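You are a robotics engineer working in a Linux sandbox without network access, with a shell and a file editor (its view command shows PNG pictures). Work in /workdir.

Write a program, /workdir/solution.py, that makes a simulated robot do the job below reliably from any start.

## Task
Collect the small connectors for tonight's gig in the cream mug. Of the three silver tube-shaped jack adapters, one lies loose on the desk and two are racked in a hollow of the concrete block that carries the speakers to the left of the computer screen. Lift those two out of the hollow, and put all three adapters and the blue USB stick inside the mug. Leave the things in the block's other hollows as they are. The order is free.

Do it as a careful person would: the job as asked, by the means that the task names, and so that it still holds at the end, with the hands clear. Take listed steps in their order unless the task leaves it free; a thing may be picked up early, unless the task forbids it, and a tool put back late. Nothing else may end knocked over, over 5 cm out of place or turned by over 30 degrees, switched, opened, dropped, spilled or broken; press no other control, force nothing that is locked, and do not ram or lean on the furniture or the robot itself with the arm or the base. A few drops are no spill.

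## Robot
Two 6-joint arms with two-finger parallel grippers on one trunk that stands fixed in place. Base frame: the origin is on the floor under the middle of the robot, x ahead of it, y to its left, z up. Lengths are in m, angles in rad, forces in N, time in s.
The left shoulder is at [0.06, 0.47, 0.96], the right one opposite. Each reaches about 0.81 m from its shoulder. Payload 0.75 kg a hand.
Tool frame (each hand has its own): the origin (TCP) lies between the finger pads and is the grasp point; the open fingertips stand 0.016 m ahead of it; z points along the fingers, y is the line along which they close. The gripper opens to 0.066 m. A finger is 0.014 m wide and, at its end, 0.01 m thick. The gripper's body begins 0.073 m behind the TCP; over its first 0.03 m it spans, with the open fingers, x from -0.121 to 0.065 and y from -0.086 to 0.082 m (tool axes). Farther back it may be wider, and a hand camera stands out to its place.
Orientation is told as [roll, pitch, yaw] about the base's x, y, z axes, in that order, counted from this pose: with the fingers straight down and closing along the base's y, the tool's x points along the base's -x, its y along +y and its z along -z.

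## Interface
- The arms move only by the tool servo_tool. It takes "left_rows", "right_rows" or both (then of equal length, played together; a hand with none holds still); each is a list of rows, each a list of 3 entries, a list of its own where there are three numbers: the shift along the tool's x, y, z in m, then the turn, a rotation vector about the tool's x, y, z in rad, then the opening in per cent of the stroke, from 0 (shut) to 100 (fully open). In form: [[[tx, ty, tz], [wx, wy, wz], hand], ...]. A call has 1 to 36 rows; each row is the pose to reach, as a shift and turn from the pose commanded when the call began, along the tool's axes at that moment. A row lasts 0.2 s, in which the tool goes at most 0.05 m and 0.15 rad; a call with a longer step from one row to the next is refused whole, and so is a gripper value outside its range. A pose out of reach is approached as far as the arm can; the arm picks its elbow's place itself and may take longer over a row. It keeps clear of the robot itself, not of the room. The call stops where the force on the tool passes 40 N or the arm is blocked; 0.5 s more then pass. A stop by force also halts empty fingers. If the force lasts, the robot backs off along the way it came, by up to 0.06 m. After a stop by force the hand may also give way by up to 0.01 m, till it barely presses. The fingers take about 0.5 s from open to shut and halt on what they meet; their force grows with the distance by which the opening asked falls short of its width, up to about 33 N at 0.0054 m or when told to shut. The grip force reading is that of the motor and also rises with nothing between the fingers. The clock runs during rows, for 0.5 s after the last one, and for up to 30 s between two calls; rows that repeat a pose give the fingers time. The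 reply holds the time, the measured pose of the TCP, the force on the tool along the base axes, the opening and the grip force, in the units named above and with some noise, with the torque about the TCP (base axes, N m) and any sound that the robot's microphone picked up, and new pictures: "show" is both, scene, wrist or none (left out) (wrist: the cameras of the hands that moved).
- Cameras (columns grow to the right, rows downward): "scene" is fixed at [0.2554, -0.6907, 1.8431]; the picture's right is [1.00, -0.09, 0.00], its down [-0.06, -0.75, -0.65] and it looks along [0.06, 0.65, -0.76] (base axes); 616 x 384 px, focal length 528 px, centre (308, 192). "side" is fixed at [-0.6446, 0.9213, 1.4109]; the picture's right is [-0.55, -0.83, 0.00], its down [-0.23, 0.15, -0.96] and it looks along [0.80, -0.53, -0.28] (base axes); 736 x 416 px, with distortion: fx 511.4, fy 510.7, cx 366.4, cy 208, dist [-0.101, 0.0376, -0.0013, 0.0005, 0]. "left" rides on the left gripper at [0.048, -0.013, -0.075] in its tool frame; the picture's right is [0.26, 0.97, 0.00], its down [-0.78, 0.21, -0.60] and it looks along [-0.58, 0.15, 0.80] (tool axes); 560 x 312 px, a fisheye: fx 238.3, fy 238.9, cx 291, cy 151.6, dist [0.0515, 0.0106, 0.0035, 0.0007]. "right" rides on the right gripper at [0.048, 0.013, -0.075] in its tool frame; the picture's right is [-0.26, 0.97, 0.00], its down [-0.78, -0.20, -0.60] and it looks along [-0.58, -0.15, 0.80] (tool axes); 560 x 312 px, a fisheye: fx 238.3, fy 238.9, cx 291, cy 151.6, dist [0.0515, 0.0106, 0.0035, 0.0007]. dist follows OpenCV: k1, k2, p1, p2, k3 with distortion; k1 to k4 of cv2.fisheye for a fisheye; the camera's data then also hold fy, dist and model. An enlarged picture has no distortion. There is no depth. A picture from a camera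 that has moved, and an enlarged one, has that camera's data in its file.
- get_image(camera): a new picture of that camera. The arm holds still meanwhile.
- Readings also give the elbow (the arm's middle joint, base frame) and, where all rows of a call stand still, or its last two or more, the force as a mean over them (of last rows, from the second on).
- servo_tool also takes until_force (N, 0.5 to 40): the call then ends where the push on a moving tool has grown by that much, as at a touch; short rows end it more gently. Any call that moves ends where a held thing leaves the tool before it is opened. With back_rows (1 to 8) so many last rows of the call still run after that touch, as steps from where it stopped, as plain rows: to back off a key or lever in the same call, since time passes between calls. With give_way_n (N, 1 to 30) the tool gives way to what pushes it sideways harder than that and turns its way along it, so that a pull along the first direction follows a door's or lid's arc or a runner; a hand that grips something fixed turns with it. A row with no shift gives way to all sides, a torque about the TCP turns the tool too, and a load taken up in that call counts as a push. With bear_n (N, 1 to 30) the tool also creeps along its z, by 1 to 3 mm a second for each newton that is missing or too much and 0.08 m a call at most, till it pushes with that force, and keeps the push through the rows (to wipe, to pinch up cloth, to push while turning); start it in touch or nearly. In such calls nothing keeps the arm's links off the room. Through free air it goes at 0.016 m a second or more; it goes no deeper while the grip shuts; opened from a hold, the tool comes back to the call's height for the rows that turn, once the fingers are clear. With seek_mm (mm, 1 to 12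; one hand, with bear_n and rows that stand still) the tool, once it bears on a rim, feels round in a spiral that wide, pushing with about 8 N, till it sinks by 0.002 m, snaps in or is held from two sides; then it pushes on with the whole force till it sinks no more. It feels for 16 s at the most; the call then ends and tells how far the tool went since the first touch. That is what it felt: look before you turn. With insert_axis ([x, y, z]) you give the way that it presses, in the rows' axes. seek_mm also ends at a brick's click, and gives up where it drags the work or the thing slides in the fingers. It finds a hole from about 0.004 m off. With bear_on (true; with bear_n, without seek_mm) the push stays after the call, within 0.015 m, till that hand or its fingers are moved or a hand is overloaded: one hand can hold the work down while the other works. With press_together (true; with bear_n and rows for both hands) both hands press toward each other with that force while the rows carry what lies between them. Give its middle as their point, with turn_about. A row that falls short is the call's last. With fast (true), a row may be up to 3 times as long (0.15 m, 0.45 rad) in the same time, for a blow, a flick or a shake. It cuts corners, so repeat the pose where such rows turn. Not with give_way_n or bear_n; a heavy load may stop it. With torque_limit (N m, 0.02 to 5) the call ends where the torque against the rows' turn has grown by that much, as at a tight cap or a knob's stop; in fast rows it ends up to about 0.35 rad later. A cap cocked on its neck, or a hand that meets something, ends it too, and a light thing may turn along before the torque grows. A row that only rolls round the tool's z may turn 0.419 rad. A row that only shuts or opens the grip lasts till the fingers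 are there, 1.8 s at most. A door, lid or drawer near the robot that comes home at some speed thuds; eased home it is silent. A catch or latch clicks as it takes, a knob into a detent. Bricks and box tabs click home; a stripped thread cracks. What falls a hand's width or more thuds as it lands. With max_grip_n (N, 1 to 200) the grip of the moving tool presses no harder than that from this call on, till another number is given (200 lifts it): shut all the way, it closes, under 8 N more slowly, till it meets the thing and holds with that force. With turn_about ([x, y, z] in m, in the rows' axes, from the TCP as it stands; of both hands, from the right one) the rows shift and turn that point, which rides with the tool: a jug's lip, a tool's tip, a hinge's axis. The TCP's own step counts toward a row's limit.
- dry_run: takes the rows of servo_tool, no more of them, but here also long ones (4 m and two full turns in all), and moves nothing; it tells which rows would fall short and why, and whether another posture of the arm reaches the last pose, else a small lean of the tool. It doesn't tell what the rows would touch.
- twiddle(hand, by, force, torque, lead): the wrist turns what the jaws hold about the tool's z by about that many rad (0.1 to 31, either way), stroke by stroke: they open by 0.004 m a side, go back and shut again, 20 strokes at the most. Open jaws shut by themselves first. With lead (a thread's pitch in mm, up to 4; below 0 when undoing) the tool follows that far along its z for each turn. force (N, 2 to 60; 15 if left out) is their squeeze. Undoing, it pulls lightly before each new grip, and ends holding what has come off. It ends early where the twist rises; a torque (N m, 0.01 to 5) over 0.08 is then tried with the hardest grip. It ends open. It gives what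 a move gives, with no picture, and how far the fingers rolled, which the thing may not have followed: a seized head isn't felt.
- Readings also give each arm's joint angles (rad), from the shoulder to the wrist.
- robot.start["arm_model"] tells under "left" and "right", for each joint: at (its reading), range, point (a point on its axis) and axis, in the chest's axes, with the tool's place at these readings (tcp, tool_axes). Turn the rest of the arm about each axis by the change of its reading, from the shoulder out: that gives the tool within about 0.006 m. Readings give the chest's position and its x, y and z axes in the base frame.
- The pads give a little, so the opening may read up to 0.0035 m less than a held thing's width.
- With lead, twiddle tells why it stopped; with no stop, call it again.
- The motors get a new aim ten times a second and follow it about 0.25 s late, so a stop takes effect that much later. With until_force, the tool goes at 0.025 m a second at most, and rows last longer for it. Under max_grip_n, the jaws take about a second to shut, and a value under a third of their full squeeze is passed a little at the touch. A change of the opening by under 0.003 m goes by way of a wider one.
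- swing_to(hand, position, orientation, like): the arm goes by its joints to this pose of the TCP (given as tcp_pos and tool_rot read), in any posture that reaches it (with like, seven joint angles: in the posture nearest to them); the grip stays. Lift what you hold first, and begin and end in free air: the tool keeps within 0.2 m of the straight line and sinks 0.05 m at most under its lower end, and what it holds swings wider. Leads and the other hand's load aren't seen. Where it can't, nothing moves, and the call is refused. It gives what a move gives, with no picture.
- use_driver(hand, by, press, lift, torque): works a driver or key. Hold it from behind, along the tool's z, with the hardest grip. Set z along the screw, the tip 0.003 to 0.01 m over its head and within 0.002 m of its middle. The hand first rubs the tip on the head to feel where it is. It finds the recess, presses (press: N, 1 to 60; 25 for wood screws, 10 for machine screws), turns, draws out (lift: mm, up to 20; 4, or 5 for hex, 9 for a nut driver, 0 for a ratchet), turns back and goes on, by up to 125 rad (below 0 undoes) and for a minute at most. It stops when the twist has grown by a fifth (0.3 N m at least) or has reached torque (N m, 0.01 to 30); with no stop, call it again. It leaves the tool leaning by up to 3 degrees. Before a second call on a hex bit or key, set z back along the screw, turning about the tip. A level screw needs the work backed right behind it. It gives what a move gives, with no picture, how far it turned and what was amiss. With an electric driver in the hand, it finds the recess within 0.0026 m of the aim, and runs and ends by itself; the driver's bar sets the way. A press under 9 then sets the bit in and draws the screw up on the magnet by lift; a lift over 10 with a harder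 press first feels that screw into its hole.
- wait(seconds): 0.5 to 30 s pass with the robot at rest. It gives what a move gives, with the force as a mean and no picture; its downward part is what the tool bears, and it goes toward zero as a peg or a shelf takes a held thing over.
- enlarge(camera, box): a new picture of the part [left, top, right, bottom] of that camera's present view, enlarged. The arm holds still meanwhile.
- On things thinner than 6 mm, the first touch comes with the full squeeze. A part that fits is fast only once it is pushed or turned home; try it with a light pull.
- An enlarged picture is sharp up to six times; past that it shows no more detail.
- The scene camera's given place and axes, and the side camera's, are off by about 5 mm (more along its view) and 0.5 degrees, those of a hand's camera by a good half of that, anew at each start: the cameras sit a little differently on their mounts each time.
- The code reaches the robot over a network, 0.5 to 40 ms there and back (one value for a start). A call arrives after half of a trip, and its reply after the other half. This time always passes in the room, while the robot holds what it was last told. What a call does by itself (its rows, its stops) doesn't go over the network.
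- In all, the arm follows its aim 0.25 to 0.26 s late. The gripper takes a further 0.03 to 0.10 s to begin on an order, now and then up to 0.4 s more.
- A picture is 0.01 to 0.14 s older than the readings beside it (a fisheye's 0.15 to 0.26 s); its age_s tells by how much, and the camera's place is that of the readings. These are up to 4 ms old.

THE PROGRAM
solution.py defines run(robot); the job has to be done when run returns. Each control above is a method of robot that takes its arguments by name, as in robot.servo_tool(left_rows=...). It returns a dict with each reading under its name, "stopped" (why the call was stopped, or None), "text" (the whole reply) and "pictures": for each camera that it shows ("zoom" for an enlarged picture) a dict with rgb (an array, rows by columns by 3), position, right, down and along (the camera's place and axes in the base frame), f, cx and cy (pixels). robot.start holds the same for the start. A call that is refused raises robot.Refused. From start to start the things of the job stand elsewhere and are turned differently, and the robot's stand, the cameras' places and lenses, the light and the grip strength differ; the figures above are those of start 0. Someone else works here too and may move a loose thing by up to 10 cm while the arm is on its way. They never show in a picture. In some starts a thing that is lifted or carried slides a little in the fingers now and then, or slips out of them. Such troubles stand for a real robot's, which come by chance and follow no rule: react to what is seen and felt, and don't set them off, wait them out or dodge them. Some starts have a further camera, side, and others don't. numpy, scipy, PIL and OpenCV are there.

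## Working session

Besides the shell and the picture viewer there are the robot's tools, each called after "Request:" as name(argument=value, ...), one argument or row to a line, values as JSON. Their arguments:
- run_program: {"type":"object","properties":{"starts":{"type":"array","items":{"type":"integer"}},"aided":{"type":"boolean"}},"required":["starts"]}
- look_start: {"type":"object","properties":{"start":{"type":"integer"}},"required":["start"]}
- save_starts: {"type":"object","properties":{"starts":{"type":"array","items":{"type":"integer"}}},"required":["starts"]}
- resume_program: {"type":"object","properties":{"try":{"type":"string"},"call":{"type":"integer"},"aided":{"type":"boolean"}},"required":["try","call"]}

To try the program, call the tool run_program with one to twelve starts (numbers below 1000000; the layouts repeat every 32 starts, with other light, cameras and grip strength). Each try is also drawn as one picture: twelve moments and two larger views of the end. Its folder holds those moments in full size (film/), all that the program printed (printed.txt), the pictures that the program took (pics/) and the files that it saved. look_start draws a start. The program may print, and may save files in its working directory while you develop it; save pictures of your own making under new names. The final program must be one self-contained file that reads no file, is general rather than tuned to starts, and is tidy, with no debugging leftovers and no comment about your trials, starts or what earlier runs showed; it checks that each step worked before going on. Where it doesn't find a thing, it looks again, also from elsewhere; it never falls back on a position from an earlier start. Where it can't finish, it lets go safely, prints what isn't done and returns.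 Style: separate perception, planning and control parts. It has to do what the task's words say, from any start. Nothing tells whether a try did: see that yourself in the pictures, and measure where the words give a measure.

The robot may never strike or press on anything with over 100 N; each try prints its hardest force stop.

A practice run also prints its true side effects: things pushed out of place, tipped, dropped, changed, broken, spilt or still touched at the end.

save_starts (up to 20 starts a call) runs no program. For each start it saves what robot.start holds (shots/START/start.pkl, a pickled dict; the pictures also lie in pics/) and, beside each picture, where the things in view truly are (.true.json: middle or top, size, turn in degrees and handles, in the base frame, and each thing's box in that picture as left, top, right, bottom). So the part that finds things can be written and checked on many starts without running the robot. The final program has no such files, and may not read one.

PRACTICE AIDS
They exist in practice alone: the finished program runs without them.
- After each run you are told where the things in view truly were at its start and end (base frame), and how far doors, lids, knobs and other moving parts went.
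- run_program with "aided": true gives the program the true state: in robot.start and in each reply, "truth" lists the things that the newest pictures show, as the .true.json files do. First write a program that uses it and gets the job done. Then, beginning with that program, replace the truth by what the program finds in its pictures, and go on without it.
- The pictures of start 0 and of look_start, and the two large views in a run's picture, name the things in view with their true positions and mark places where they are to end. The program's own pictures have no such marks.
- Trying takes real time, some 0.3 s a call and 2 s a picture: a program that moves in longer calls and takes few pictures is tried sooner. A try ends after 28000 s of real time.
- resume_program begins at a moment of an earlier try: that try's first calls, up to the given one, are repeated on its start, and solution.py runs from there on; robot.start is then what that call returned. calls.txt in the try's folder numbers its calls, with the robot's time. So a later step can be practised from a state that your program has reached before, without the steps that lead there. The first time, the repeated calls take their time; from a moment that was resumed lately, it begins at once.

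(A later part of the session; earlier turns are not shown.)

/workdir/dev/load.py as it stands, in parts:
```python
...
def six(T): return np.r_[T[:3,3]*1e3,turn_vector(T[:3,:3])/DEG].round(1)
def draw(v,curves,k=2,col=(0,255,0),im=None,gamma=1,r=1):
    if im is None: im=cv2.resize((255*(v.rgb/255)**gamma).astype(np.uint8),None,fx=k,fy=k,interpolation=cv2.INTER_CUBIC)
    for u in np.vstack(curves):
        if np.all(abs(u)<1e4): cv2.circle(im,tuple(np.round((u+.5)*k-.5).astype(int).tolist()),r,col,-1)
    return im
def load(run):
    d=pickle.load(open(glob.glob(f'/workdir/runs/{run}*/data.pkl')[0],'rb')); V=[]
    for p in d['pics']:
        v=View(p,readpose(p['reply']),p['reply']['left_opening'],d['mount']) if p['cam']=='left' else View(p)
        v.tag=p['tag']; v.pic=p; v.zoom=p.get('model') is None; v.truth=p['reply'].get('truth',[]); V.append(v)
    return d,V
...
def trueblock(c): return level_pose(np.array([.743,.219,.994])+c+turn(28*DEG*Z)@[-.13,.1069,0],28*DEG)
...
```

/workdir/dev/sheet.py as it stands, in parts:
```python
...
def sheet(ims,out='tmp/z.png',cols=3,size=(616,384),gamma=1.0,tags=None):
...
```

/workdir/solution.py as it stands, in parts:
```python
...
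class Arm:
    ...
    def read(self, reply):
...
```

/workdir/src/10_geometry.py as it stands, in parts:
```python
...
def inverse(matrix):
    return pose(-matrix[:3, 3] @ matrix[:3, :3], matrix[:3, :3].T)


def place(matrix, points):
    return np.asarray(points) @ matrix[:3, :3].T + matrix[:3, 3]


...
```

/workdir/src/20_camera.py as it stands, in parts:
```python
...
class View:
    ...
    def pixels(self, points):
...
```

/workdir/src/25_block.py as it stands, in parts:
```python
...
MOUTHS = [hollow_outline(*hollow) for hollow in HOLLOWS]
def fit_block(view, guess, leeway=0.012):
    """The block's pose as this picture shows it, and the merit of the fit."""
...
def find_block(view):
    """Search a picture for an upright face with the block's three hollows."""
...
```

```bash
cd /workdir; cat src/10_geometry.py src/20_camera.py
```

```text
"""Collect three jack adapters and a USB stick in the mug.

The left arm does the work. Its readings are a few degrees off, so every close
move is steered by the hand camera, against the outline of a known shape.
The parts are: geometry, perception, planning, control and the job itself.
Lengths are in m, angles in rad; a pose is a 4 x 4 matrix.
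"""
import functools
import itertools

import cv2
import numpy as np
from scipy.spatial.transform import Rotation

# =============================================================================
# Geometry: poses, the arm, and the shapes of the hand and of the things
# =============================================================================

X, Y, Z = np.eye(3)
DEG = np.pi / 180
FINGERS_DOWN = np.diag([-1.0, 1.0, -1.0])


def unit(vector):
    return vector / np.linalg.norm(vector, axis=-1, keepdims=True)


def turn(vector):
    return Rotation.from_rotvec(vector).as_matrix()


def turn_vector(rotation):
    return Rotation.from_matrix(rotation).as_rotvec()


def pose(position=(0, 0, 0), rotation=np.eye(3)):
    matrix = np.eye(4)
    matrix[:3, :3], matrix[:3, 3] = rotation, position
    return matrix


def nudge(change):
    """The pose for six numbers: a shift and a rotation vector."""
    return pose(change[:3], turn(change[3:6]))


def level_pose(position, heading):
    return pose(position, turn(heading * Z))


def inverse(matrix):
    return pose(-matrix[:3, 3] @ matrix[:3, :3], matrix[:3, :3].T)


def place(matrix, points):
    return np.asarray(points) @ matrix[:3, :3].T + matrix[:3, 3]


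def shifted(matrix, shift):
    return pose(shift) @ matrix


def heading_of(vector):
    return np.arctan2(vector[1], vector[0])


def pointing(heading, dip, roll=0.0):
    """Tool axes with the fingers along a heading, dipped below the level.

    At roll 0 the fingers close sideways and the camera hangs below them.
    """
    return turn(heading * Z) @ turn((np.pi / 2 + dip) * Y) @ turn(roll * Z)


def lattice(*axes):
    return np.stack(np.meshgrid(*axes, indexing="ij"), -1).reshape(-1, len(axes))


def span(low, high, step):
    return np.linspace(low, high, int(round((high - low) / step)) + 1)


# --- the arm -----------------------------------------------------------------

SHOULDER = {"left": np.array([0.06, 0.47, 0.96]), "right": np.array([0.06, -0.47, 0.96])}
UPPER_ARM = np.array([0.0596, 0.0, 0.3])
FOREARM = 0.3
WRIST_TO_TCP = 0.1997
JOINT_LOW = np.array([-3.054, -1.815, 0.035, -3.054, -1.833, -3.054])
JOINT_HIGH = np.array([3.054, 1.222, 3.107, 3.054, 2.199, 3.054])


def arm_points(joints, side="left"):
    """The elbow, the wrist and the tool pose for six joint angles."""
    upper = turn(-joints[0] * Z) @ turn(joints[1] * Y)
    fore = upper @ turn(joints[2] * Y)
    tool = fore @ turn(-joints[3] * Z) @ turn(joints[4] * Y) @ turn(-joints[5] * Z)
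    elbow = SHOULDER[side] + upper @ UPPER_ARM
    wrist = elbow + FOREARM * fore[:, 2]
    return elbow, wrist, pose(wrist + WRIST_TO_TCP * tool[:, 2], tool)


def tool_pose(joints, side="left"):
    return arm_points(joints, side)[2]


def joint_angles(tool, side="left"):
    """The joint angles of the elbow-up posture for a tool pose, or None."""
    wrist = tool[:3, 3] - WRIST_TO_TCP * tool[:3, 2] - SHOULDER[side]
    upper = np.linalg.norm(UPPER_ARM)
    cosine = (wrist @ wrist - upper ** 2 - FOREARM ** 2) / (2 * upper * FOREARM)
    if abs(cosine) > 1:
        return None
    bend, crank = np.arccos(cosine), np.arctan2(UPPER_ARM[0], UPPER_ARM[2])
    lean = (np.arctan2(np.hypot(*wrist[:2]), wrist[2])
            - np.arctan2(FOREARM * np.sin(bend), upper + FOREARM * cosine))
    heading = heading_of(wrist)
    rest = (turn(heading * Z) @ turn((lean + bend) * Y)).T @ tool[:3, :3]
    return np.array([-heading, lean - crank, bend + crank, -np.arctan2(rest[1, 2], rest[0, 2]),
                     np.arccos(np.clip(rest[2, 2], -1, 1)), -np.arctan2(rest[2, 1], -rest[2, 0])])


# --- the hand (tool frame) ---------------------------------------------------

STROKE = 0.066
TIP = np.array([0.0043, 0.0, 0.016])        # midway between the fingertips
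TIP_HALF_WIDTH = 0.005
HEEL = TIP + TIP_HALF_WIDTH * X             # the tips' corner on the camera's side


def finger_edge(back, opening, finger, camera_side, outer):
    """Points on one of a finger's four long edges, so far back from its tip."""
    back = np.asarray(back, float)
    x = TIP_HALF_WIDTH + 0.195 * back if camera_side else -TIP_HALF_WIDTH - 0.365 * back
    y = 0.0003 + 0.442 * back if outer else -0.0002 + 0.098 * back
    return TIP + np.column_stack([x, finger * (opening / 2 + y), -back])


def finger_points(opening, finger):
    """Points all over the hull of one finger."""
    back = span(0, 0.054, 0.003)
    edges = [finger_edge(back, opening, finger, *kind)
             for kind in itertools.product((True, False), repeat=2)]
    root = lattice((-0.0315, 0.0232), (0.007, 0.017, 0.027), (-0.061, -0.066, -0.071))
    foot = lattice((-0.028, 0.014), (0.008, 0.027), (-0.078, -0.087))
    return np.vstack(edges + [TIP + (np.vstack([root, foot]) + opening / 2 * Y) * [1, finger, 1]])


# --- the block (its frame: x into the hollows, y to the left, z up; the origin
#     is on the floor of the leftmost hollow, in the middle of its mouth) ------

HOLLOWS = ((0.0, 0.0407), (-0.1082, 0.0425), (-0.2173, 0.0412))     # middle, half width
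HOLLOW_HEIGHT = 0.0498
HOLLOW_FILLET = 0.0167
BLOCK_SIDES = (-0.305, 0.0916)
BLOCK_FOOT, BLOCK_TOP = -0.022, 0.070


def hollow_outline(middle, half_width, step=0.003):
    """The mouth of a hollow, as a closed run of points."""
    corners = []
    for quarter, (left, up) in enumerate(((1, 1), (-1, 1), (-1, -1), (1, -1))):
        angle = np.linspace(quarter, quarter + 1, 12) * np.pi / 2
        centre = np.array([left * (half_width - HOLLOW_FILLET), up * (HOLLOW_HEIGHT / 2 - HOLLOW_FILLET)])
        corners.append(centre + HOLLOW_FILLET * np.column_stack([np.cos(angle), np.sin(angle)]))
    loop = np.vstack(corners + corners[:1])[:49] + [middle, HOLLOW_HEIGHT / 2]
    run = np.r_[0, np.cumsum(np.linalg.norm(np.diff(loop, axis=0), axis=1))]
    at = np.arange(0, run[-1], step)
    return np.column_stack([0 * at, np.interp(at, run, loop[:, 0]), np.interp(at, run, loop[:, 1])])


def in_hollow(points):
    """How far points in the block's frame are inside the nearest hollow's walls."""
    depths = []
    for middle, half_width in HOLLOWS:
        offset = np.abs(points[..., 1:] - [middle, HOLLOW_HEIGHT / 2]) - [half_width, HOLLOW_HEIGHT / 2] + HOLLOW_FILLET
        depths.append(HOLLOW_FILLET - np.linalg.norm(np.maximum(offset, 0), axis=-1) - np.minimum(offset.max(-1), 0))
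    return np.max(depths, axis=0)


# --- the connectors (frame: x along the thing, z up; the origin is in the
#     middle of the blunt end) -------------------------------------------------

BARREL_RADIUS, BARREL_LENGTH = 0.006, 0.018
SOCKET_RADIUS = 0.0018
PIN_RADIUS, ADAPTER_LENGTH = 0.0032, 0.048
AXIS_HEIGHT = 0.0056


def ring(radius, first=0.0, last=2 * np.pi, count=32):
    """Points of a circle round the x axis, counted from the top."""
    angle = np.linspace(first, last, count, endpoint=False) + (last - first) / count / 2
    return radius * np.column_stack([0 * angle, np.sin(angle), np.cos(angle)])


# =============================================================================
# Perception
# =============================================================================

class View:
    """A picture with its camera. Hand pictures also know the hand's pose and opening."""

    def __init__(self, picture, hand=None, opening=None, mount=np.eye(4)):
        self.rgb = np.asarray(picture["rgb"], np.float32)
        self.smooth = cv2.GaussianBlur(self.rgb, (0, 0), 0.7)
        axes = np.column_stack([picture[name] for name in ("right", "down", "along")])
        self.camera = pose(picture["position"], axes) @ mount
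        self.focal = np.array([picture["f"], picture.get("fy", picture["f"])])
        self.centre = np.array([picture["cx"], picture["cy"]]) - 0.5
        self.model, self.dist = picture.get("model"), picture.get("dist")
        self.size = np.array(self.rgb.shape[1::-1])
        self.hand, self.opening = hand, opening

    def pixels(self, points):
        x, y, z = np.moveaxis((points - self.camera[:3, 3]) @ self.camera[:3, :3], -1, 0)
        if self.model == "fisheye":
            radius = np.hypot(x, y) + 1e-12
            angle = np.minimum(np.arctan2(radius, z), 1.5)
            scale = angle * np.polyval(np.r_[self.dist[::-1], 1], angle ** 2) / radius
            a, b = x * scale, y * scale
        else:
            a, b = x / np.maximum(z, 1e-4), y / np.maximum(z, 1e-4)
            if self.model == "radial":
                k1, k2, p1, p2, k3 = self.dist
                r2 = np.minimum(a * a + b * b, 1.5)
                scale = np.polyval([k3, k2, k1, 1], r2)
                a, b = (a * scale + 2 * p1 * a * b + p2 * (r2 + 2 * a * a),
                        b * scale + 2 * p2 * a * b + p1 * (r2 + 2 * b * b))
        return np.stack([a, b], -1) * self.focal + self.centre

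    def colours(self, pixels, image=None):
        flat = pixels.reshape(-1, pixels.shape[-2], 2).astype(np.float32)
        image = self.smooth if image is None else image
        values = cv2.remap(image, flat, None, cv2.INTER_LINEAR, borderMode=cv2.BORDER_REPLICATE)
        return values.reshape(pixels.shape[:-1] + image.shape[2:])

    def inside(self, pixels):
        fits = ((pixels > 2) & (pixels < self.size - 3)).all(-1)
        if self.model == "fisheye":
            fits &= np.linalg.norm((pixels - self.centre) / self.focal, axis=-1) < 1.12
        return fits

    def finger_mask(self):
        mask = np.zeros(self.rgb.shape[:2], np.uint8)
        if self.hand is not None:
            for finger in (1, -1):
                points = finger_points(self.opening, finger)
                wedge, root = points[points[:, 2] > -0.04], points[points[:, 2] < -0.03]
                for part in (wedge, root):
                    corners = np.clip(self.pixels(place(self.hand, part)), -3e4, 3e4).astype(np.int32)
                    cv2.fillConvexPoly(mask, cv2.convexHull(corners), 255)
            mask = cv2.dilate(mask, np.ones((5, 5), np.uint8))
        return mask

    def shows(self, pixels):
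        """Which pixels are in the picture and not behind the fingers."""
        return self.inside(pixels) & (self.colours(pixels, self.finger_mask) == 0)


def normals_of(curves):
    tangent = unit(np.concatenate([np.gradient(curve, axis=-2) for curve in curves], -2) + 1e-12)
    return np.stack([tangent[..., 1], -tangent[..., 0]], -1)


def colour_step(before, after):
    """The strength of an edge of any colour, from 0 to 1."""
    change = np.linalg.norm(after - before, axis=-1)
    return change / (change + 12 + 0.1 * np.linalg.norm(after + before, axis=-1))


def rising_step(before, after):
    """The strength of an edge from dark to bright, from 0 to 1."""
    change = np.maximum((after - before).sum(-1), 0)
    return change / (change + 20 + 0.1 * (after + before).sum(-1))


def find_edges(view, curves, reach, step, masked):
    """The strongest edge across each point of the curves: place, normal and weight."""
    points, normals = np.vstack(curves), normals_of(curves)
    offsets = np.arange(-reach - 1, reach + 1.01, 0.25)
    profile = view.colours(points[:, None] + offsets[:, None] * normals[:, None])
    before, after, offsets = profile[:, :-8], profile[:, 8:], offsets[4:-4]
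    strength = step(before, after)
    change = np.linalg.norm(after - before, axis=-1) * (strength > 0)
    peaks = np.zeros_like(change, bool)
    peaks[:, 1:-1] = (change[:, 1:-1] >= change[:, :-2]) & (change[:, 1:-1] > change[:, 2:])
    merit = peaks * strength * (1 - 0.4 * (offsets / reach) ** 2)
    found = points + offsets[merit.argmax(1), None] * normals
    seen = view.shows(found) if masked else view.inside(found)
    return found, normals, np.minimum(merit.max(1) / 0.4, 1) * seen, seen


def fit_outline(views, outline, spread, reaches, step=colour_step, start=None, masked=True):
    """Fit parameters so that outline(view, parameters), curves in pixels, lies on edges.

    spread is how far each parameter is expected to be from zero; reaches are the
    search distances of the rounds, as angles. Gives the parameters and the share of
    the visible outline that lies on an edge.
    """
    spread = np.asarray(spread, float)
    values = np.zeros(len(spread)) if start is None else np.array(start, float)

    def points_at(parameters):
        return np.vstack([curve for view in views for curve in outline(view, parameters)])

    for reach in reaches:
        parts = [find_edges(view, outline(view, values), max(1.5, reach * view.focal[0]), step, masked)
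                 for view in views]
        found, normals, weight, seen = (np.concatenate(column) for column in zip(*parts))
        slack = np.concatenate([np.full(len(part[0]), max(0.5, reach * view.focal[0] / 3))
                                for view, part in zip(views, parts)])
        here = points_at(values)
        miss = ((found - here) * normals).sum(1) / slack
        slope = np.column_stack([((points_at(values + 1e-3 * change) - here) * normals).sum(1) * 1e3 / slack
                                 for change in np.diag(spread)])
        move = np.zeros(len(spread))
        for _ in range(6):
            trust = 0.25 * weight / (1 + (miss - slope @ move) ** 2) ** 2
            move = np.linalg.solve((slope.T * trust) @ slope + np.eye(len(spread)),
                                   slope.T @ (trust * miss) - values / spread)
        values = values + move * spread
    agrees = weight * (np.abs(miss - slope @ move) < 1.5)
    return values, agrees.sum() / max(seen.sum(), 0.25 * len(seen))


def edge_support(view, curves, gap=1.0, step=colour_step, masked=True):
    """The mean edge strength along curves, which may hold many guesses at once."""
    points, normals = np.concatenate(curves, -2), normals_of(curves)
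    seen = view.shows(points) if masked else view.inside(points)
    strength = step(view.colours(points - gap * normals), view.colours(points + gap * normals))
    return (strength * seen).sum(-1) / np.maximum(seen.sum(-1), 0.6 * seen.shape[-1])


# --- the hand camera's mount -------------------------------------------------

def finger_outline(opening):
    """The edges of the fingers that the hand camera sees against the background."""
    curves = []
    for finger in (1, -1):
        curves.append(finger_edge(span(0.002, 0.04, 0.002), opening, finger, True, True))
        if opening > 0.015:
            curves.append(finger_edge(span(0.002, 0.05, 0.002), opening, finger, False, False))
        if opening > 0.03 or finger > 0:
            corners = [finger_edge([0], opening, finger, side, False)[0] for side in (True, False)]
            curves.append(np.linspace(*corners, 8)[1:-1])
    return curves


def find_mount(views):
    """How the hand camera really sits, from the fingers: a correction and its merit."""
    def outline(view, change):
        undo = view.camera @ inverse(nudge(change)) @ inverse(view.camera)
        play = change[6] * (view.opening - STROKE / 2) / STROKE + change[7]
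        return [view.pixels(place(undo @ view.hand, curve)) for curve in finger_outline(view.opening + play)]

    shifts = lattice(*[span(-0.009, 0.009, 0.001)] * 3)
    support = sum(edge_support(view, [view.pixels(place(view.hand, curve) - (shifts @ view.camera[:3, :3].T)[:, None])
                                      for curve in finger_outline(view.opening)], 0.006 * view.focal[0], masked=False)
                  for view in views)
    best = shifts[np.argmax(support)]
    change, merit = fit_outline(views, outline, [0.004] * 3 + [0.005] * 3 + [0.0005] * 2,
                                (0.02, 0.012, 0.012, 0.008, 0.006, 0.006), start=np.r_[best, np.zeros(5)], masked=False)
    return nudge(change), merit
```

```bash
cd /workdir; cat src/25_block.py src/50_control.py; ls src; cat mk.sh
```

```text
# --- the block ---------------------------------------------------------------

MOUTHS = [hollow_outline(*hollow) for hollow in HOLLOWS]


def fit_block(view, guess, leeway=0.012):
    """The block's pose as this picture shows it, and the merit of the fit."""
    shifts = lattice([0], span(-leeway, leeway, 0.0015), span(-leeway, leeway, 0.0015))
    gap = 0.0015 * view.focal[0] / np.linalg.norm(guess[:3, 3] - view.camera[:3, 3])
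    curves = [view.pixels(place(guess, mouth + shifts[:, None])) for mouth in MOUTHS]
    guess = guess @ pose(shifts[np.argmax(edge_support(view, curves, max(gap, 1.5), rising_step))])

    def outline(view, change):
        return [view.pixels(place(guess @ nudge(change), mouth)) for mouth in MOUTHS]

    change, merit = fit_outline([view], outline, [leeway] * 3 + [3 * leeway] * 3,
                                (0.03, 0.02, 0.014, 0.01, 0.007, 0.005, 0.004), rising_step)
    return guess @ nudge(change), merit


def find_block(view):
    """Search a picture for an upright face with the block's three hollows."""
    cell = 0.004
    across, up = span(*BLOCK_SIDES, cell), span(BLOCK_FOOT, BLOCK_TOP, cell)
    face = lattice([0], across, up)
    template = (in_hollow(face) < 0).reshape(len(across), len(up)).astype(np.float32)
    sideways, heights = span(-0.7, 0.7, cell), span(0.85, 1.2, cell)
    brightness, guesses = np.log(view.smooth.sum(-1) + 40), []
    for heading, distance in itertools.product(span(-30, 60, 10) * DEG, 0.2 * 1.05 ** np.arange(28)):
        plane = level_pose(view.camera[:3, 3] * [1, 1, 0], heading) @ pose(distance * X)
        pixels = view.pixels(place(plane, lattice([0], sideways, heights))).reshape(len(sideways), -1, 2)
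        match = cv2.matchTemplate(view.colours(pixels, brightness), template, cv2.TM_CCOEFF_NORMED)
        seen = cv2.matchTemplate(view.shows(pixels).astype(np.float32), 0 * template + 1, cv2.TM_CCORR)
        match[seen < 0.8 * template.size] = 0
        i, j = np.unravel_index(match.argmax(), match.shape)
        guess = plane @ pose([0, sideways[i] - across[0], heights[j] - up[0]])
        if np.linalg.norm(guess[:3, 3] - SHOULDER["left"]) < 0.85:
            guesses.append((match.max(), guess))
    guesses.sort(key=lambda pair: -pair[0])
    return max((fit_block(view, guess, 0.02) for _, guess in guesses[:6]), key=lambda fit: fit[1], default=(None, 0))


def resting_height(across, hollow):
    """The height of an adapter's axis where it lies in a hollow."""
    middle, half_width = HOLLOWS[hollow]
    free = HOLLOW_FILLET - AXIS_HEIGHT
    up_the_wall = np.clip(np.abs(across - middle) - half_width + HOLLOW_FILLET, 0, free)
    return HOLLOW_FILLET - np.sqrt(free ** 2 - up_the_wall ** 2)


FACE_RIM = ring(BARREL_RADIUS, -130 * DEG, 130 * DEG)
FACE_SOCKET = ring(SOCKET_RADIUS, count=12)


def find_barrel_faces(view, block, hollow):
    """The blunt ends of adapters in a hollow: (merit, middle in the block's frame), best first."""
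    middle, half_width = HOLLOWS[hollow]
    places = lattice(span(-0.018, 0.135, 0.003), middle + span(-0.032, 0.032, 0.0004), span(-0.0006, 0.0006, 0.0006))
    places[:, 2] += resting_height(places[:, 1], hollow)

    def curves(centres):
        return [view.pixels(place(block, centres[..., None, :] + shape)) for shape in (FACE_RIM, FACE_SOCKET)]

    gap = 0.0004 * view.focal[0] / np.linalg.norm(block[:3, 3] - view.camera[:3, 3])
    rim, socket = curves(places)
    merit = 0.75 * edge_support(view, [rim], gap, rising_step) + 0.25 * edge_support(view, [socket], gap)
    middles, radii = socket.mean(1), np.linalg.norm(rim[:, 0] - socket.mean(1), axis=1)
    faces = []
    for _ in range(3):
        best = merit.argmax()
        change, _ = fit_outline([view], lambda _, change: curves(places[best] + change)[:1], [0.01, 0.002, 0.0004],
                                (0.005, 0.003, 0.002), rising_step)
        faces.append((merit[best], places[best] + change))
        merit[np.linalg.norm(middles - middles[best], axis=1) < 1.2 * radii[best]] = 0
    return faces


# =============================================================================
# Control
# =============================================================================

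class Interrupted(Exception):
    """The robot stopped a move before its end."""


class Arm:
    """One arm, steered by its joints so that their sag and friction can be made up for.

    A driven joint stops short of its command by its sag and by its friction band.
    Both come from a model of the load, with a part that is learnt while moving.
    """

    SETTLED = np.array([0.0012, 0.0015, 0.002, 0.004, 0.003, 0.006])

    def __init__(self, robot, side):
        self.robot, self.side = robot, side
        self.learnt = np.zeros((6, 2))
        self.doubt = np.tile(np.diag([0.005, 0.002]) ** 2, (6, 1, 1))
        self.driven = np.zeros(6)
        self.read(robot.start)
        self.grip = 100.0 * min(self.opening / STROKE, 1.0)
        self.synchronise()

    def read(self, reply):
        angles = reply[self.side + "_tool_rot"]
        self.tool = pose(reply[self.side + "_tcp_pos"], Rotation.from_euler("xyz", angles).as_matrix() @ FINGERS_DOWN)
        self.joint_readings = reply[self.side + "_joint angles"]
        self.joints = joint_angles(self.tool, self.side)
        if self.joints is None:
            self.joints = np.delete(self.joint_readings, 2)
        self.opening = reply[self.side + "_opening"]
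        self.force = np.array(reply[self.side + "_force"])

    def synchronise(self):
        """Command the pose that the hand has, so that the command is known exactly."""
        angles = Rotation.from_matrix(self.tool[:3, :3] @ FINGERS_DOWN).as_euler("xyz")
        self.command = self.tool
        try:
            self.read(self.robot.swing_to(hand=self.side, position=self.tool[:3, 3].tolist(),
                                          orientation=angles.tolist(), like=list(self.joint_readings)))
        except self.robot.Refused:
            pass

    def command_for(self, joints, driven):
        """The pose to command so that joints driven one way (or 0: at rest) come to these angles."""
        _, wrist, tool = arm_points(joints, self.side)
        lever = np.hypot(*((wrist + tool[:3, 3]) / 2 - SHOULDER[self.side])[:2])
        sag = self.learnt[:, 0] + [0, 0.008 - 0.068 * lever, -0.006, 0, 0, 0]
        band = self.learnt[:, 1] + [0.002, 0.003 + 0.033 * lever, 0.006, 0.003, 0.003, 0.002]
        return tool_pose(joints + sag + driven * band, self.side)

    def learn(self, short, distance):
        """Update each driven joint's sag and band from how far it fell short (a Kalman step)."""
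        self.doubt[:, 0, 0] += (0.0005 + 0.015 * min(distance, 0.5)) ** 2
        for joint in np.flatnonzero(self.driven):
            effect = np.array([1, self.driven[joint]])
            gain = self.doubt[joint] @ effect / (effect @ self.doubt[joint] @ effect + 0.002 ** 2)
            self.learnt[joint] += gain * np.clip(short[joint], -0.02, 0.02)
            self.doubt[joint] += np.diag([0, 0.0003 ** 2]) - np.outer(gain, effect @ self.doubt[joint])

    def send(self, commands, **options):
        """Play tool poses as rows."""
        for first in range(0, len(commands), 36):
            part = commands[first:first + 36]
            steps = [inverse(self.command) @ command for command in part]
            rows = [[step[:3, 3].tolist(), turn_vector(step[:3, :3]).tolist(), self.grip] for step in steps]
            reply = self.robot.servo_tool(**{self.side + "_rows": rows}, **options)
            self.command = part[-1]
            self.read(reply)
            if reply["stopped"] or "out of reach" in reply["text"]:
                self.driven = np.zeros(6)
                self.command = self.tool
                raise Interrupted(reply["stopped"] or "out of reach")

    def follow(self, path, free=True, **options):
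        """Drive through joint angles.

        A free move, one without a touch, is learnt from and ends with the joints eased
        into the middle of their friction bands, where they do not creep.
        """
        start = reached = self.joints
        commands = [self.command]
        for joints in path:
            change = joints - reached
            self.driven = np.where(np.abs(change) > self.SETTLED, np.sign(change), self.driven)
            if len(commands) == 1:
                commands.append(self.command_for(start, self.driven))
            reached = np.where(change * self.driven > 0, joints, reached)
            commands.append(self.command_for(reached, self.driven))
        commands += [commands[-1]] * 2
        if free:
            commands.append(self.command_for(reached, 0))
        self.send(in_rows(commands), **options)
        if free:
            self.learn(reached - self.joints, np.abs(reached - start).max())
            self.driven = np.zeros(6)

    def settle(self, target, within=0.0007, tries=5):
        goal = self.solve(target)
        for _ in range(tries):
            miss = inverse(self.tool) @ target
            if np.linalg.norm(place(miss, TIP) - TIP) < within and np.linalg.norm(turn_vector(miss[:3, :3])) < 20 * within:
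                return
            self.follow([goal])

    def solve(self, target):
        joints = joint_angles(target, self.side)
        if joints is None:
            raise Interrupted("out of reach")
        return joints

    def travel(self, *targets, within=0.004):
        """Go through poses by the joints."""
        path, last = [], self.joints
        for target in targets:
            goal = self.solve(target)
            path += list(joint_line(last, goal, self.side))
            last = goal
        self.follow(path)
        self.settle(targets[-1], within, tries=2)

    def move(self, target, speed=0.04, within=0.0007, free=True, **options):
        """Go to a pose in a straight line."""
        self.follow([self.solve(step) for step in straight_line(self.tool, target, speed * ROW_TIME)], free, **options)
        if free:
            self.settle(target, within)

    def set_opening(self, opening):
        self.grip = float(np.clip(100 * opening / STROKE, 0, 100))
        self.send([self.command] * 3)


ROW_TIME = 0.2


def straight_line(start, end, step, angle_step=None):
    """Poses from just after start up to end."""
    shift, twist = end[:3, 3] - start[:3, 3], turn_vector(start[:3, :3].T @ end[:3, :3])
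    count = int(max(np.linalg.norm(shift) / step, np.linalg.norm(twist) / (angle_step or 4 * step))) + 1
    return [pose(start[:3, 3] + share * shift, start[:3, :3] @ turn(share * twist))
            for share in np.linspace(0, 1, count + 1)[1:]]


def joint_line(start, end, side="left"):
    """Joint angles from just after start up to end."""
    count = int(np.abs(end - start) @ [0.5, 0.4, 0.35, 0.2, 0.2, 0.15] / 0.055) + 1
    return np.linspace(start, end, count + 1)[1:]


def in_rows(poses):
    """The poses after the first, with more between them where a step is too long for one row."""
    return [step for start, end in zip(poses, poses[1:]) for step in straight_line(start, end, 0.045, 0.14)]


class Eyes:
    """The left hand's camera and the fixed cameras."""

    def __init__(self, robot, arm):
        self.robot, self.arm = robot, arm
        self.mount = np.eye(4)
        self.wide = None

    def hand_view(self, reply, name):
        return View(reply["pictures"][name], self.arm.tool, self.arm.opening, self.mount)

    def look(self):
        view = self.hand_view(self.robot.get_image(camera="left"), "left")
        self.wide = view
        return view

    def look_closely(self, points):
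        """An enlarged picture of the hand camera round these points."""
        pixels = self.wide.pixels(place(self.wide.hand @ inverse(self.arm.tool), points))
        box = enlarge_box(pixels, self.wide.size, square=True)
        return self.hand_view(self.robot.enlarge(camera="left", box=box), "zoom")


def enlarge_box(pixels, size, square):
    half = np.ptp(pixels, axis=0) / 2
    shape = np.ones(2) if square else size / size[0]
    half = shape * np.clip((half / shape).max(), size[0] / 12, (size / shape).min() / 2)
    middle = np.clip((pixels.min(0) + pixels.max(0)) / 2, half, size - half)
    return [int(edge) for edge in np.r_[middle - half, middle + half]]
10_geometry.py
20_camera.py
25_block.py
50_control.py
#!/bin/sh
# mk.sh [dev files...]: build solution.py
cd /workdir; cat src/*.py "$@" > solution.py; python3 -c "import solution" && rm -rf __pycache__
```

```bash
cd /workdir; cat dev/dbg.py dev/e6.py dev/load.py dev/mock.py
```

```text
import pickle
np.set_printoptions(precision=4,suppress=True,linewidth=170)
def six(T): return np.r_[T[:3,3]*1e3,turn_vector(T[:3,:3])/DEG].round(1)
class Spy:
    """records pictures and replies"""
    def __init__(s,robot):
        s.r=robot; s.start=robot.start; s.Refused=robot.Refused; s.pics=[]; s.log=[]; s.tag=''; s.truth={}; s.last=robot.start; s.note(robot.start)
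    def note(s,r):
        s.now=r.get('truth',[])
        for t in s.now:
            if t['name']=='mug': s.mug=t['centre']
    def __getattr__(s,name):
        f=getattr(s.r,name)
        def g(**k):
            r=f(**k); s.last=r; s.note(r); rest={a:b for a,b in r.items() if a not in('pictures','text')}
            if 'truth' in rest: rest['truth']=[t for t in rest['truth'] if t['name'] in('jack adapter','usb stick','mug','concrete block')]
            s.log.append((name,s.tag,rest))
            if 'left_tcp_pos' in rest: s.rd=rest
            if r.get('stopped'): print('  stop:',len(s.log),r['stopped'])
            for c,p in (r.get('pictures') or {}).items(): s.pics.append(dict(p,tag=s.tag,cam=k.get('camera',c),reply=dict(s.rd,**rest),call=len(s.log)))
            return r
        return g
    def save(s,**k): pickle.dump(dict(pics=s.pics,log=s.log,**k),open('data.pkl','wb'))
def things(r,name): return [t for t in r['truth'] if t['name']==name]
def true_offset(st):
    for t in st['truth']:
        c=np.array(t['centre'])
        if t['name']=='usb stick': return (c-[.496,.07,.804]).round(2)
        if t['name']=='jack adapter' and t['yaw']==-58: return (c-[.592,.283,1]).round(2)
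        if t['name']=='jack adapter' and t['yaw']==-90: return (c-[.424,.13,.806]).round(2)
def trueblock(c): return level_pose(np.array([.743,.219,.994])+c+turn(28*DEG*Z)@[-.13,.1069,0],28*DEG)
class Lab:
    def __init__(s,robot):
        s.robot=robot=Spy(robot); s.R=Arm(robot,'right'); s.L=L=Arm(robot,'left'); s.E=E=Eyes(robot,L); s.c=true_offset(robot.start); s.B0=trueblock(s.c)
        s.cmds=[]; send=L.send
        def spy(c,**k):
            try: send(c,**k)
            finally: s.cmds.append((joint_angles(c[-1]),L.joints,L.driven.copy()))
        L.send=spy
        s.R.travel(pose([.2,-.55,1.15],FINGERS_DOWN),within=.05)
        L.travel(pose([.3,.55,1.1],pointing(55*DEG,28*DEG))); robot.tag='cal'
        tips=lambda:place(L.tool,TIP+lattice((-.015,.015),(-.04,.04),(0,-.015)))
        V=[E.look(),E.look_closely(tips())]; L.set_opening(.022); V.append(E.look_closely(tips()*.6+.4*place(L.tool,TIP))); E.mount,m=find_mount(V); print('mount',six(E.mount),m); robot.tag=''
        L.travel(pose([.33,.25,1.08],pointing(10*DEG,25*DEG))); s.B,m=find_block(E.look())
        s.go([-.08,0,.04],25,travel=True); s.see()
    def T(s,heel,dip,yaw=0,roll=0): return pose(heel,pointing(yaw*DEG,dip*DEG,roll*DEG))@pose(-HEEL)
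    def go(s,heel,dip,yaw=0,roll=0,travel=False,**k):
        T=s.B@s.T(heel,dip,yaw,roll)
        try: s.L.travel(T) if travel else s.L.move(T,**k)
        except Interrupted as e: print('interrupted',e)
    def see(s,tag='',zoom=False):
        s.robot.tag=tag; v=s.E.look(); B,m=fit_block(v,s.B); H=inverse(B)@v.hand
        if m>.5: s.B=B
        if tag: print(tag,'heel',(place(H,HEEL)*1e3).round(1),'dip',round(np.arcsin(-H[2,2])/DEG,1),'m',round(m,2),'open',s.L.opening,'F',s.L.force,[(f*[1e3,1e3,1e3,1,1]).round(1).tolist() for f in s.faces()])
        if zoom: s.E.look_closely(place(s.B,MOUTHS[0]*1.2))
        return v
    def servo(s,heel,dip,yaw=0,roll=0,n=2,**k):
        for i in range(n): s.go(heel,dip,yaw,roll,**k); s.see()
    def faces(s):
        o=[]
        for t in s.robot.now:
            if t['name']=='jack adapter' and t['centre'][2]>.95:
                a=np.radians(t['yaw']+90); o.append(np.r_[place(inverse(s.B0),np.array(t['centre'])-.024*np.array([np.cos(a),np.sin(a),0])),t['yaw']+62,t['tilt']])
        return sorted(o,key=lambda f:f[1])
    def outside(s,tag,w=.1):
        s.robot.tag=tag
        for cam in ('side','scene'):
            if cam in s.robot.start['pictures']:
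                v=View(s.robot.start['pictures'][cam]); s.robot.enlarge(camera=cam,box=enlarge_box(v.pixels(place(s.B,lattice((-w,.03),(-.05,.05),(-.05,.05)))),v.size,False))
    def save(s): s.robot.save(mount=s.E.mount,offset=s.c,cmds=s.cmds)
def run(robot):
    x=Lab(robot); L=x.L
    try: main(x,L)
    finally: x.save()
def main(x,L):
    L.set_opening(0); x.servo([-.02,-.015,.025],20); x.see('ready')
    f=x.faces()[0]
    x.servo([f[0]+.006,f[1],.016],20); x.see('over')
    x.go([f[0]+.006,f[1],.006],20,free=False,speed=.01); x.see('pressed')
    x.go([f[0]+.014,f[1],.006],20,free=False,speed=.01); x.see('pushed in')
    x.go([f[0]+.008,f[1],.006],20,free=False,speed=.01); x.see('dragged out')
    x.go([f[0]+.008,f[1],.02],20); x.go([-.02,0,.02],20); x.see('off')
    f=x.faces()[0]; L.set_opening(.020); x.servo([-.012,f[1]+.001,.003],15); x.see('front',True)
    x.servo([f[0]+.010,f[1]+.001,.0015],15,n=2); x.see('round',True)
    L.set_opening(0); x.see('shut',True); print('grip',x.robot.rd['left_gripper_force'])
    x.go([f[0]+.010,f[1]+.003,.012],15); x.see('lifted',True)
    x.go([-.06,0,.02],15); x.see('out',True); x.outside('held',.15)
import glob,pickle,sys,time,json
sys.path.insert(0,'/workdir/dev'); from sheet import sheet
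for _f in sorted(glob.glob('/workdir/src/*.py')): exec(compile(open(_f).read(),_f,'exec'))
np.set_printoptions(precision=4,suppress=True,linewidth=170)
def oldview(p,mount=np.eye(4)): return View(p,pose(p['tcp'],p['R']),p['open'],mount)
def readpose(r,side='left'): return pose(r[side+'_tcp_pos'],Rotation.from_euler('xyz',r[side+'_tool_rot']).as_matrix()@FINGERS_DOWN)
def six(T): return np.r_[T[:3,3]*1e3,turn_vector(T[:3,:3])/DEG].round(1)
def draw(v,curves,k=2,col=(0,255,0),im=None,gamma=1,r=1):
    if im is None: im=cv2.resize((255*(v.rgb/255)**gamma).astype(np.uint8),None,fx=k,fy=k,interpolation=cv2.INTER_CUBIC)
    for u in np.vstack(curves):
        if np.all(abs(u)<1e4): cv2.circle(im,tuple(np.round((u+.5)*k-.5).astype(int).tolist()),r,col,-1)
    return im
def load(run):
    d=pickle.load(open(glob.glob(f'/workdir/runs/{run}*/data.pkl')[0],'rb')); V=[]
    for p in d['pics']:
        v=View(p,readpose(p['reply']),p['reply']['left_opening'],d['mount']) if p['cam']=='left' else View(p)
        v.tag=p['tag']; v.pic=p; v.zoom=p.get('model') is None; v.truth=p['reply'].get('truth',[]); V.append(v)
    return d,V
def img(v): return v.rgb.astype(np.uint8)
def trueblock(c): return level_pose(np.array([.743,.219,.994])+c+turn(28*DEG*Z)@[-.13,.1069,0],28*DEG)
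def truefaces(truth,B0):
    o=[]
    for t in truth:
        if t['name']=='jack adapter' and t['centre'][2]>.95:
            a=np.radians(t['yaw']+90); o.append(np.r_[place(inverse(B0),np.array(t['centre'])-.024*np.array([np.cos(a),np.sin(a),0]))[:2]*1e3,t['yaw']+62].round(1))
    return o
"""smoke test: kinematic robot with dead bands, pictures are the start's"""
import sys,pickle,json,glob,numpy as np,os
sys.path.insert(0,'/workdir'); sys.dont_write_bytecode=True
import solution as S
from scipy.spatial.transform import Rotation as Ro
class Mock:
    class Refused(Exception): pass
    def __init__(s,n):
        s.start=pickle.load(open(f'/workdir/shots/{n}/start.pkl','rb')); s.truth=[]
        for f in glob.glob(f'/workdir/shots/{n}/pics/*.true.json'): s.truth+=json.load(open(f))['things']
        s.start['truth']=s.truth; s.cmd={}; s.q={}; s.g={}; s.n=0
        for h in('left','right'):
            s.cmd[h]=S.pose(s.start[h+'_tcp_pos'],Ro.from_euler('xyz',s.start[h+'_tool_rot']).as_matrix()@S.FINGERS_DOWN); s.q[h]=S.joint_angles(s.cmd[h],h); s.g[h]=.066
        s.M=S.inverse(s.cmd['left'])@S.View(s.start['pictures']['left']).camera
    def goto(s,h,T):
        q=S.joint_angles(T,h); assert q is not None,'reach'; assert (q>S.JOINT_LOW).all() and (q<S.JOINT_HIGH).all(),('limit',q)
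        b=np.array([.002,.016,.006,.003,.004,.002]); s.q[h]=np.clip(s.q[h],q+.004-b,q+.004+b)
    def reply(s):
        s.n+=1; r=dict(stopped=None,text='',pictures={},truth=s.truth,time=s.n)
        for h in s.q:
            T=S.tool_pose(s.q[h],h); r.update({h+'_tcp_pos':T[:3,3].tolist(),h+'_tool_rot':Ro.from_matrix(T[:3,:3]@S.FINGERS_DOWN).as_euler('xyz').tolist(),h+'_opening':s.g[h],h+'_force':[0,0,0],h+'_gripper_force':0,h+'_joint angles':np.insert(s.q[h],2,0).tolist()})
        return r
    def servo_tool(s,**k):
        for h in s.q:
            rows=k.get(h+'_rows')
            if not rows: continue
            assert len(rows)<=36; json.dumps(rows); last=np.eye(4)
            for a,b,g in rows:
                T=S.nudge(np.r_[a,b]); d=S.inverse(last)@T; last=T; assert np.linalg.norm(d[:3,3])<=.05 and np.linalg.norm(S.turn_vector(d[:3,:3]))<=.15 and 0<=g<=100
                s.goto(h,s.cmd[h]@T); s.g[h]=max(g*.00066,.011)
            s.cmd[h]=s.cmd[h]@T
        return s.reply()
    def swing_to(s,hand,position,orientation,like=None):
        s.cmd[hand]=S.pose(position,Ro.from_euler('xyz',orientation).as_matrix()@S.FINGERS_DOWN); s.goto(hand,s.cmd[hand]); return s.reply()
    def wait(s,seconds): return s.reply()
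    def get_image(s,camera,name=None):
        p=dict(s.start['pictures'][camera])
        if camera=='left': C=S.tool_pose(s.q['left'])@s.M; p.update(position=C[:3,3],right=C[:3,0],down=C[:3,1],along=C[:3,2])
        return dict(pictures={name or camera:p},truth=s.truth,stopped=None,text='')
    def enlarge(s,camera,box): json.dumps(box); return s.get_image(camera,'zoom')
if __name__=='__main__':
    os.chdir('/workdir/tmp')
    for n in sys.argv[1:]: m=Mock(int(n)); S.run(m); print('ok',n,m.n)
```

```bash
cd /workdir; cat > tmp/a.py <<'E'
exec(open('dev/load.py').read())
d,V=load('013')
B0=trueblock(d['offset'])
print(len(V),[v.tag for v in V][:10])
ims=[]
for v in V[3:7]:
    t=time.time()
    B,m=find_block(v)
    print(six(inverse(B0)@B),m,v.opening,time.time()-t)
    ims.append(draw(v,[v.pixels(place(B,mm)) for mm in MOUTHS]))
sheet(ims,2)
E
cat dev/sheet.py; python3 tmp/a.py
```

```text
import pickle,cv2,numpy as np,sys
def sheet(ims,out='tmp/z.png',cols=3,size=(616,384),gamma=1.0,tags=None):
    o=[]
    for k,i in enumerate(ims):
        s=min(size[0]/i.shape[1],size[1]/i.shape[0]); j=cv2.resize(i,None,fx=s,fy=s,interpolation=cv2.INTER_CUBIC if s>1 else cv2.INTER_AREA)
        c=np.zeros((size[1],size[0],3),np.uint8); j=j[:size[1],:size[0]]; c[:j.shape[0],:j.shape[1]]=(255*(j/255.)**gamma).astype(np.uint8)
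        if tags: cv2.putText(c,str(tags[k]),(3,14),0,.5,(0,255,0),1)
        o.append(c)
    while len(o)%cols: o.append(o[0]*0)
    cv2.imwrite(out,np.vstack([np.hstack(o[i:i+cols]) for i in range(0,len(o),cols)])[:,:,::-1])
if __name__=='__main__':
    d=pickle.load(open(sys.argv[1]+'/data.pkl','rb')); P=d['pics']
    if len(sys.argv)>2: P=[P[i] for i in eval(sys.argv[2])]
    sheet([p['rgb'] for p in P],tags=[p['tag'] for p in P],gamma=.85)
31 ['cal', 'cal', 'cal', '', '', '', '', 'ready', '', '']
[19.7 -1.4 16.5 -4.3 -1.6  1.2] 0.9562502508090824 0.0217 5.0676186084747314
[201.2  70.8  -5.5  -0.9   0.4 -27.9] 0.2616117580937931 0.0217 4.985521078109741
[316.2 200.4  55.9   1.   -0.5 -16.7] 0.22276391836985204 0.0 3.3135263919830322
[294.  193.5  50.2   0.3   0.8 -17.4] 0.2141802864999785 0.0 3.308380603790283Traceback (most recent call last):
  File "/workdir/tmp/a.py", line 11, in <module>
    sheet(ims,2)
    ~~~~~^^^^^^^
  File "/workdir/dev/sheet.py", line 10, in sheet
    cv2.imwrite(out,np.vstack([np.hstack(o[i:i+cols]) for i in range(0,len(o),cols)])[:,:,::-1])
    ~~~~~~~~~~~^^^^^^^^^^^^^^^^^^^^^^^^^^^^^^^^^^^^^^^^^^^^^^^^^^^^^^^^^^^^^^^^^^^^^^^^^^^^^^^^^
cv2.error: OpenCV(4.12.0) :-1: error: (-5:Bad argument) in function 'imwrite'
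> Overload resolution failed:
>  - Expected 'filename' to be a str or path-like object
>  - Expected 'filename' to be a str or path-like object
```

```bash
cd /workdir; cat > tmp/a.py <<'E'
exec(open('dev/load.py').read())
d,V=load('013')
B0=trueblock(d['offset'])
B,m=find_block(V[3])
ims=[]
for v in V[3:9]:
    B2,m=fit_block(v,B); print(six(inverse(B0)@B2),m,six(inverse(B0)@v.hand))
    ims.append(draw(v,[v.pixels(place(B,mm)) for mm in MOUTHS]))
sheet(ims)
for c in d['cmds'][:14]: print(((c[0]-c[1])*1e3).round(0),c[2])
E
python3 tmp/a.py
```

```text
[18.5 -0.7 16.6 -4.3 -2.1  1.4] 0.959118233470161 [-307.7  163.2   85.1   18.3  113.8  -11.5]
[ 22.5 -14.2   4.8  -4.   -2.1  -0.5] 0.43919319170084464 [-74.2  -0.8  71.3  -4.  113.5  -3.7]
[21.  -8.6  4.8 -4.5 -1.5  1.6] 0.28425563086785244 [-17.4 -17.4  54.9  -4.1 108.5  -3.8]
[20.6 -8.6  4.5 -4.5 -1.6  1.6] 0.30137853763867084 [-17.3 -17.4  54.9  -4.  108.8  -3.8]
[19.7 -8.3  4.8 -3.9 -1.7  0.3] 0.3258460062784216 [-17.3 -17.4  54.9  -4.  108.8  -3.8]
[21.4 -7.3  2.8 -3.6 -1.8  0.4] 0.3071832880276073 [-17.8 -22.2  53.   -3.5 108.8  -4.2]
[ 2. -8.  2. -8. -1.  0.] [ 1. -1.  1. -1. -1.  1.]
[-0. -7.  1. -8. -2.  1.] [0. 0. 0. 0. 0. 0.]
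[  3.  -8. -10.  -4.   4.   0.] [ 1.  1. -1. -1. -1.  1.]
[ -1. -28.   3. -12.  -2.   9.] [-1.  1. -1.  1. -1. -1.]
[ -1. -29.   5.  -9.  -4.   4.] [0. 0. 0. 0. 0. 0.]
[ -8. -26.  -9. -12.  -3.   6.] [-1.  1. -1. -1. -1. -1.]
[-14. -24. -11. -15.  -5.  -0.] [-1.  1. -1.  0.  0.  0.]
[-18. -26.  -8. -17.  -7.  -3.] [-1.  1. -1. -1. -1. -1.]
[-21. -24. -12. -17.  -6.  -3.] [-1.  0.  0. -1. -1. -1.]
[-24. -28.  -8. -14.  -7.  -4.] [-1.  0. -1.  0.  0.  0.]
[-26. -25.  -9. -16.  -8.  -6.] [-1.  0.  0.  0. -1. -1.]
[-29. -26.  -7. -16.  -8.   1.] [-1.  0.  0.  0.  0. -1.]
[-30. -26.  -9. -20.  -9.  -2.] [-1.  0.  0. -1. -1.  0.]
[-33. -25. -12. -16.  -5.  -5.] [-1.  0.  0. -1.  0.  0.]
```

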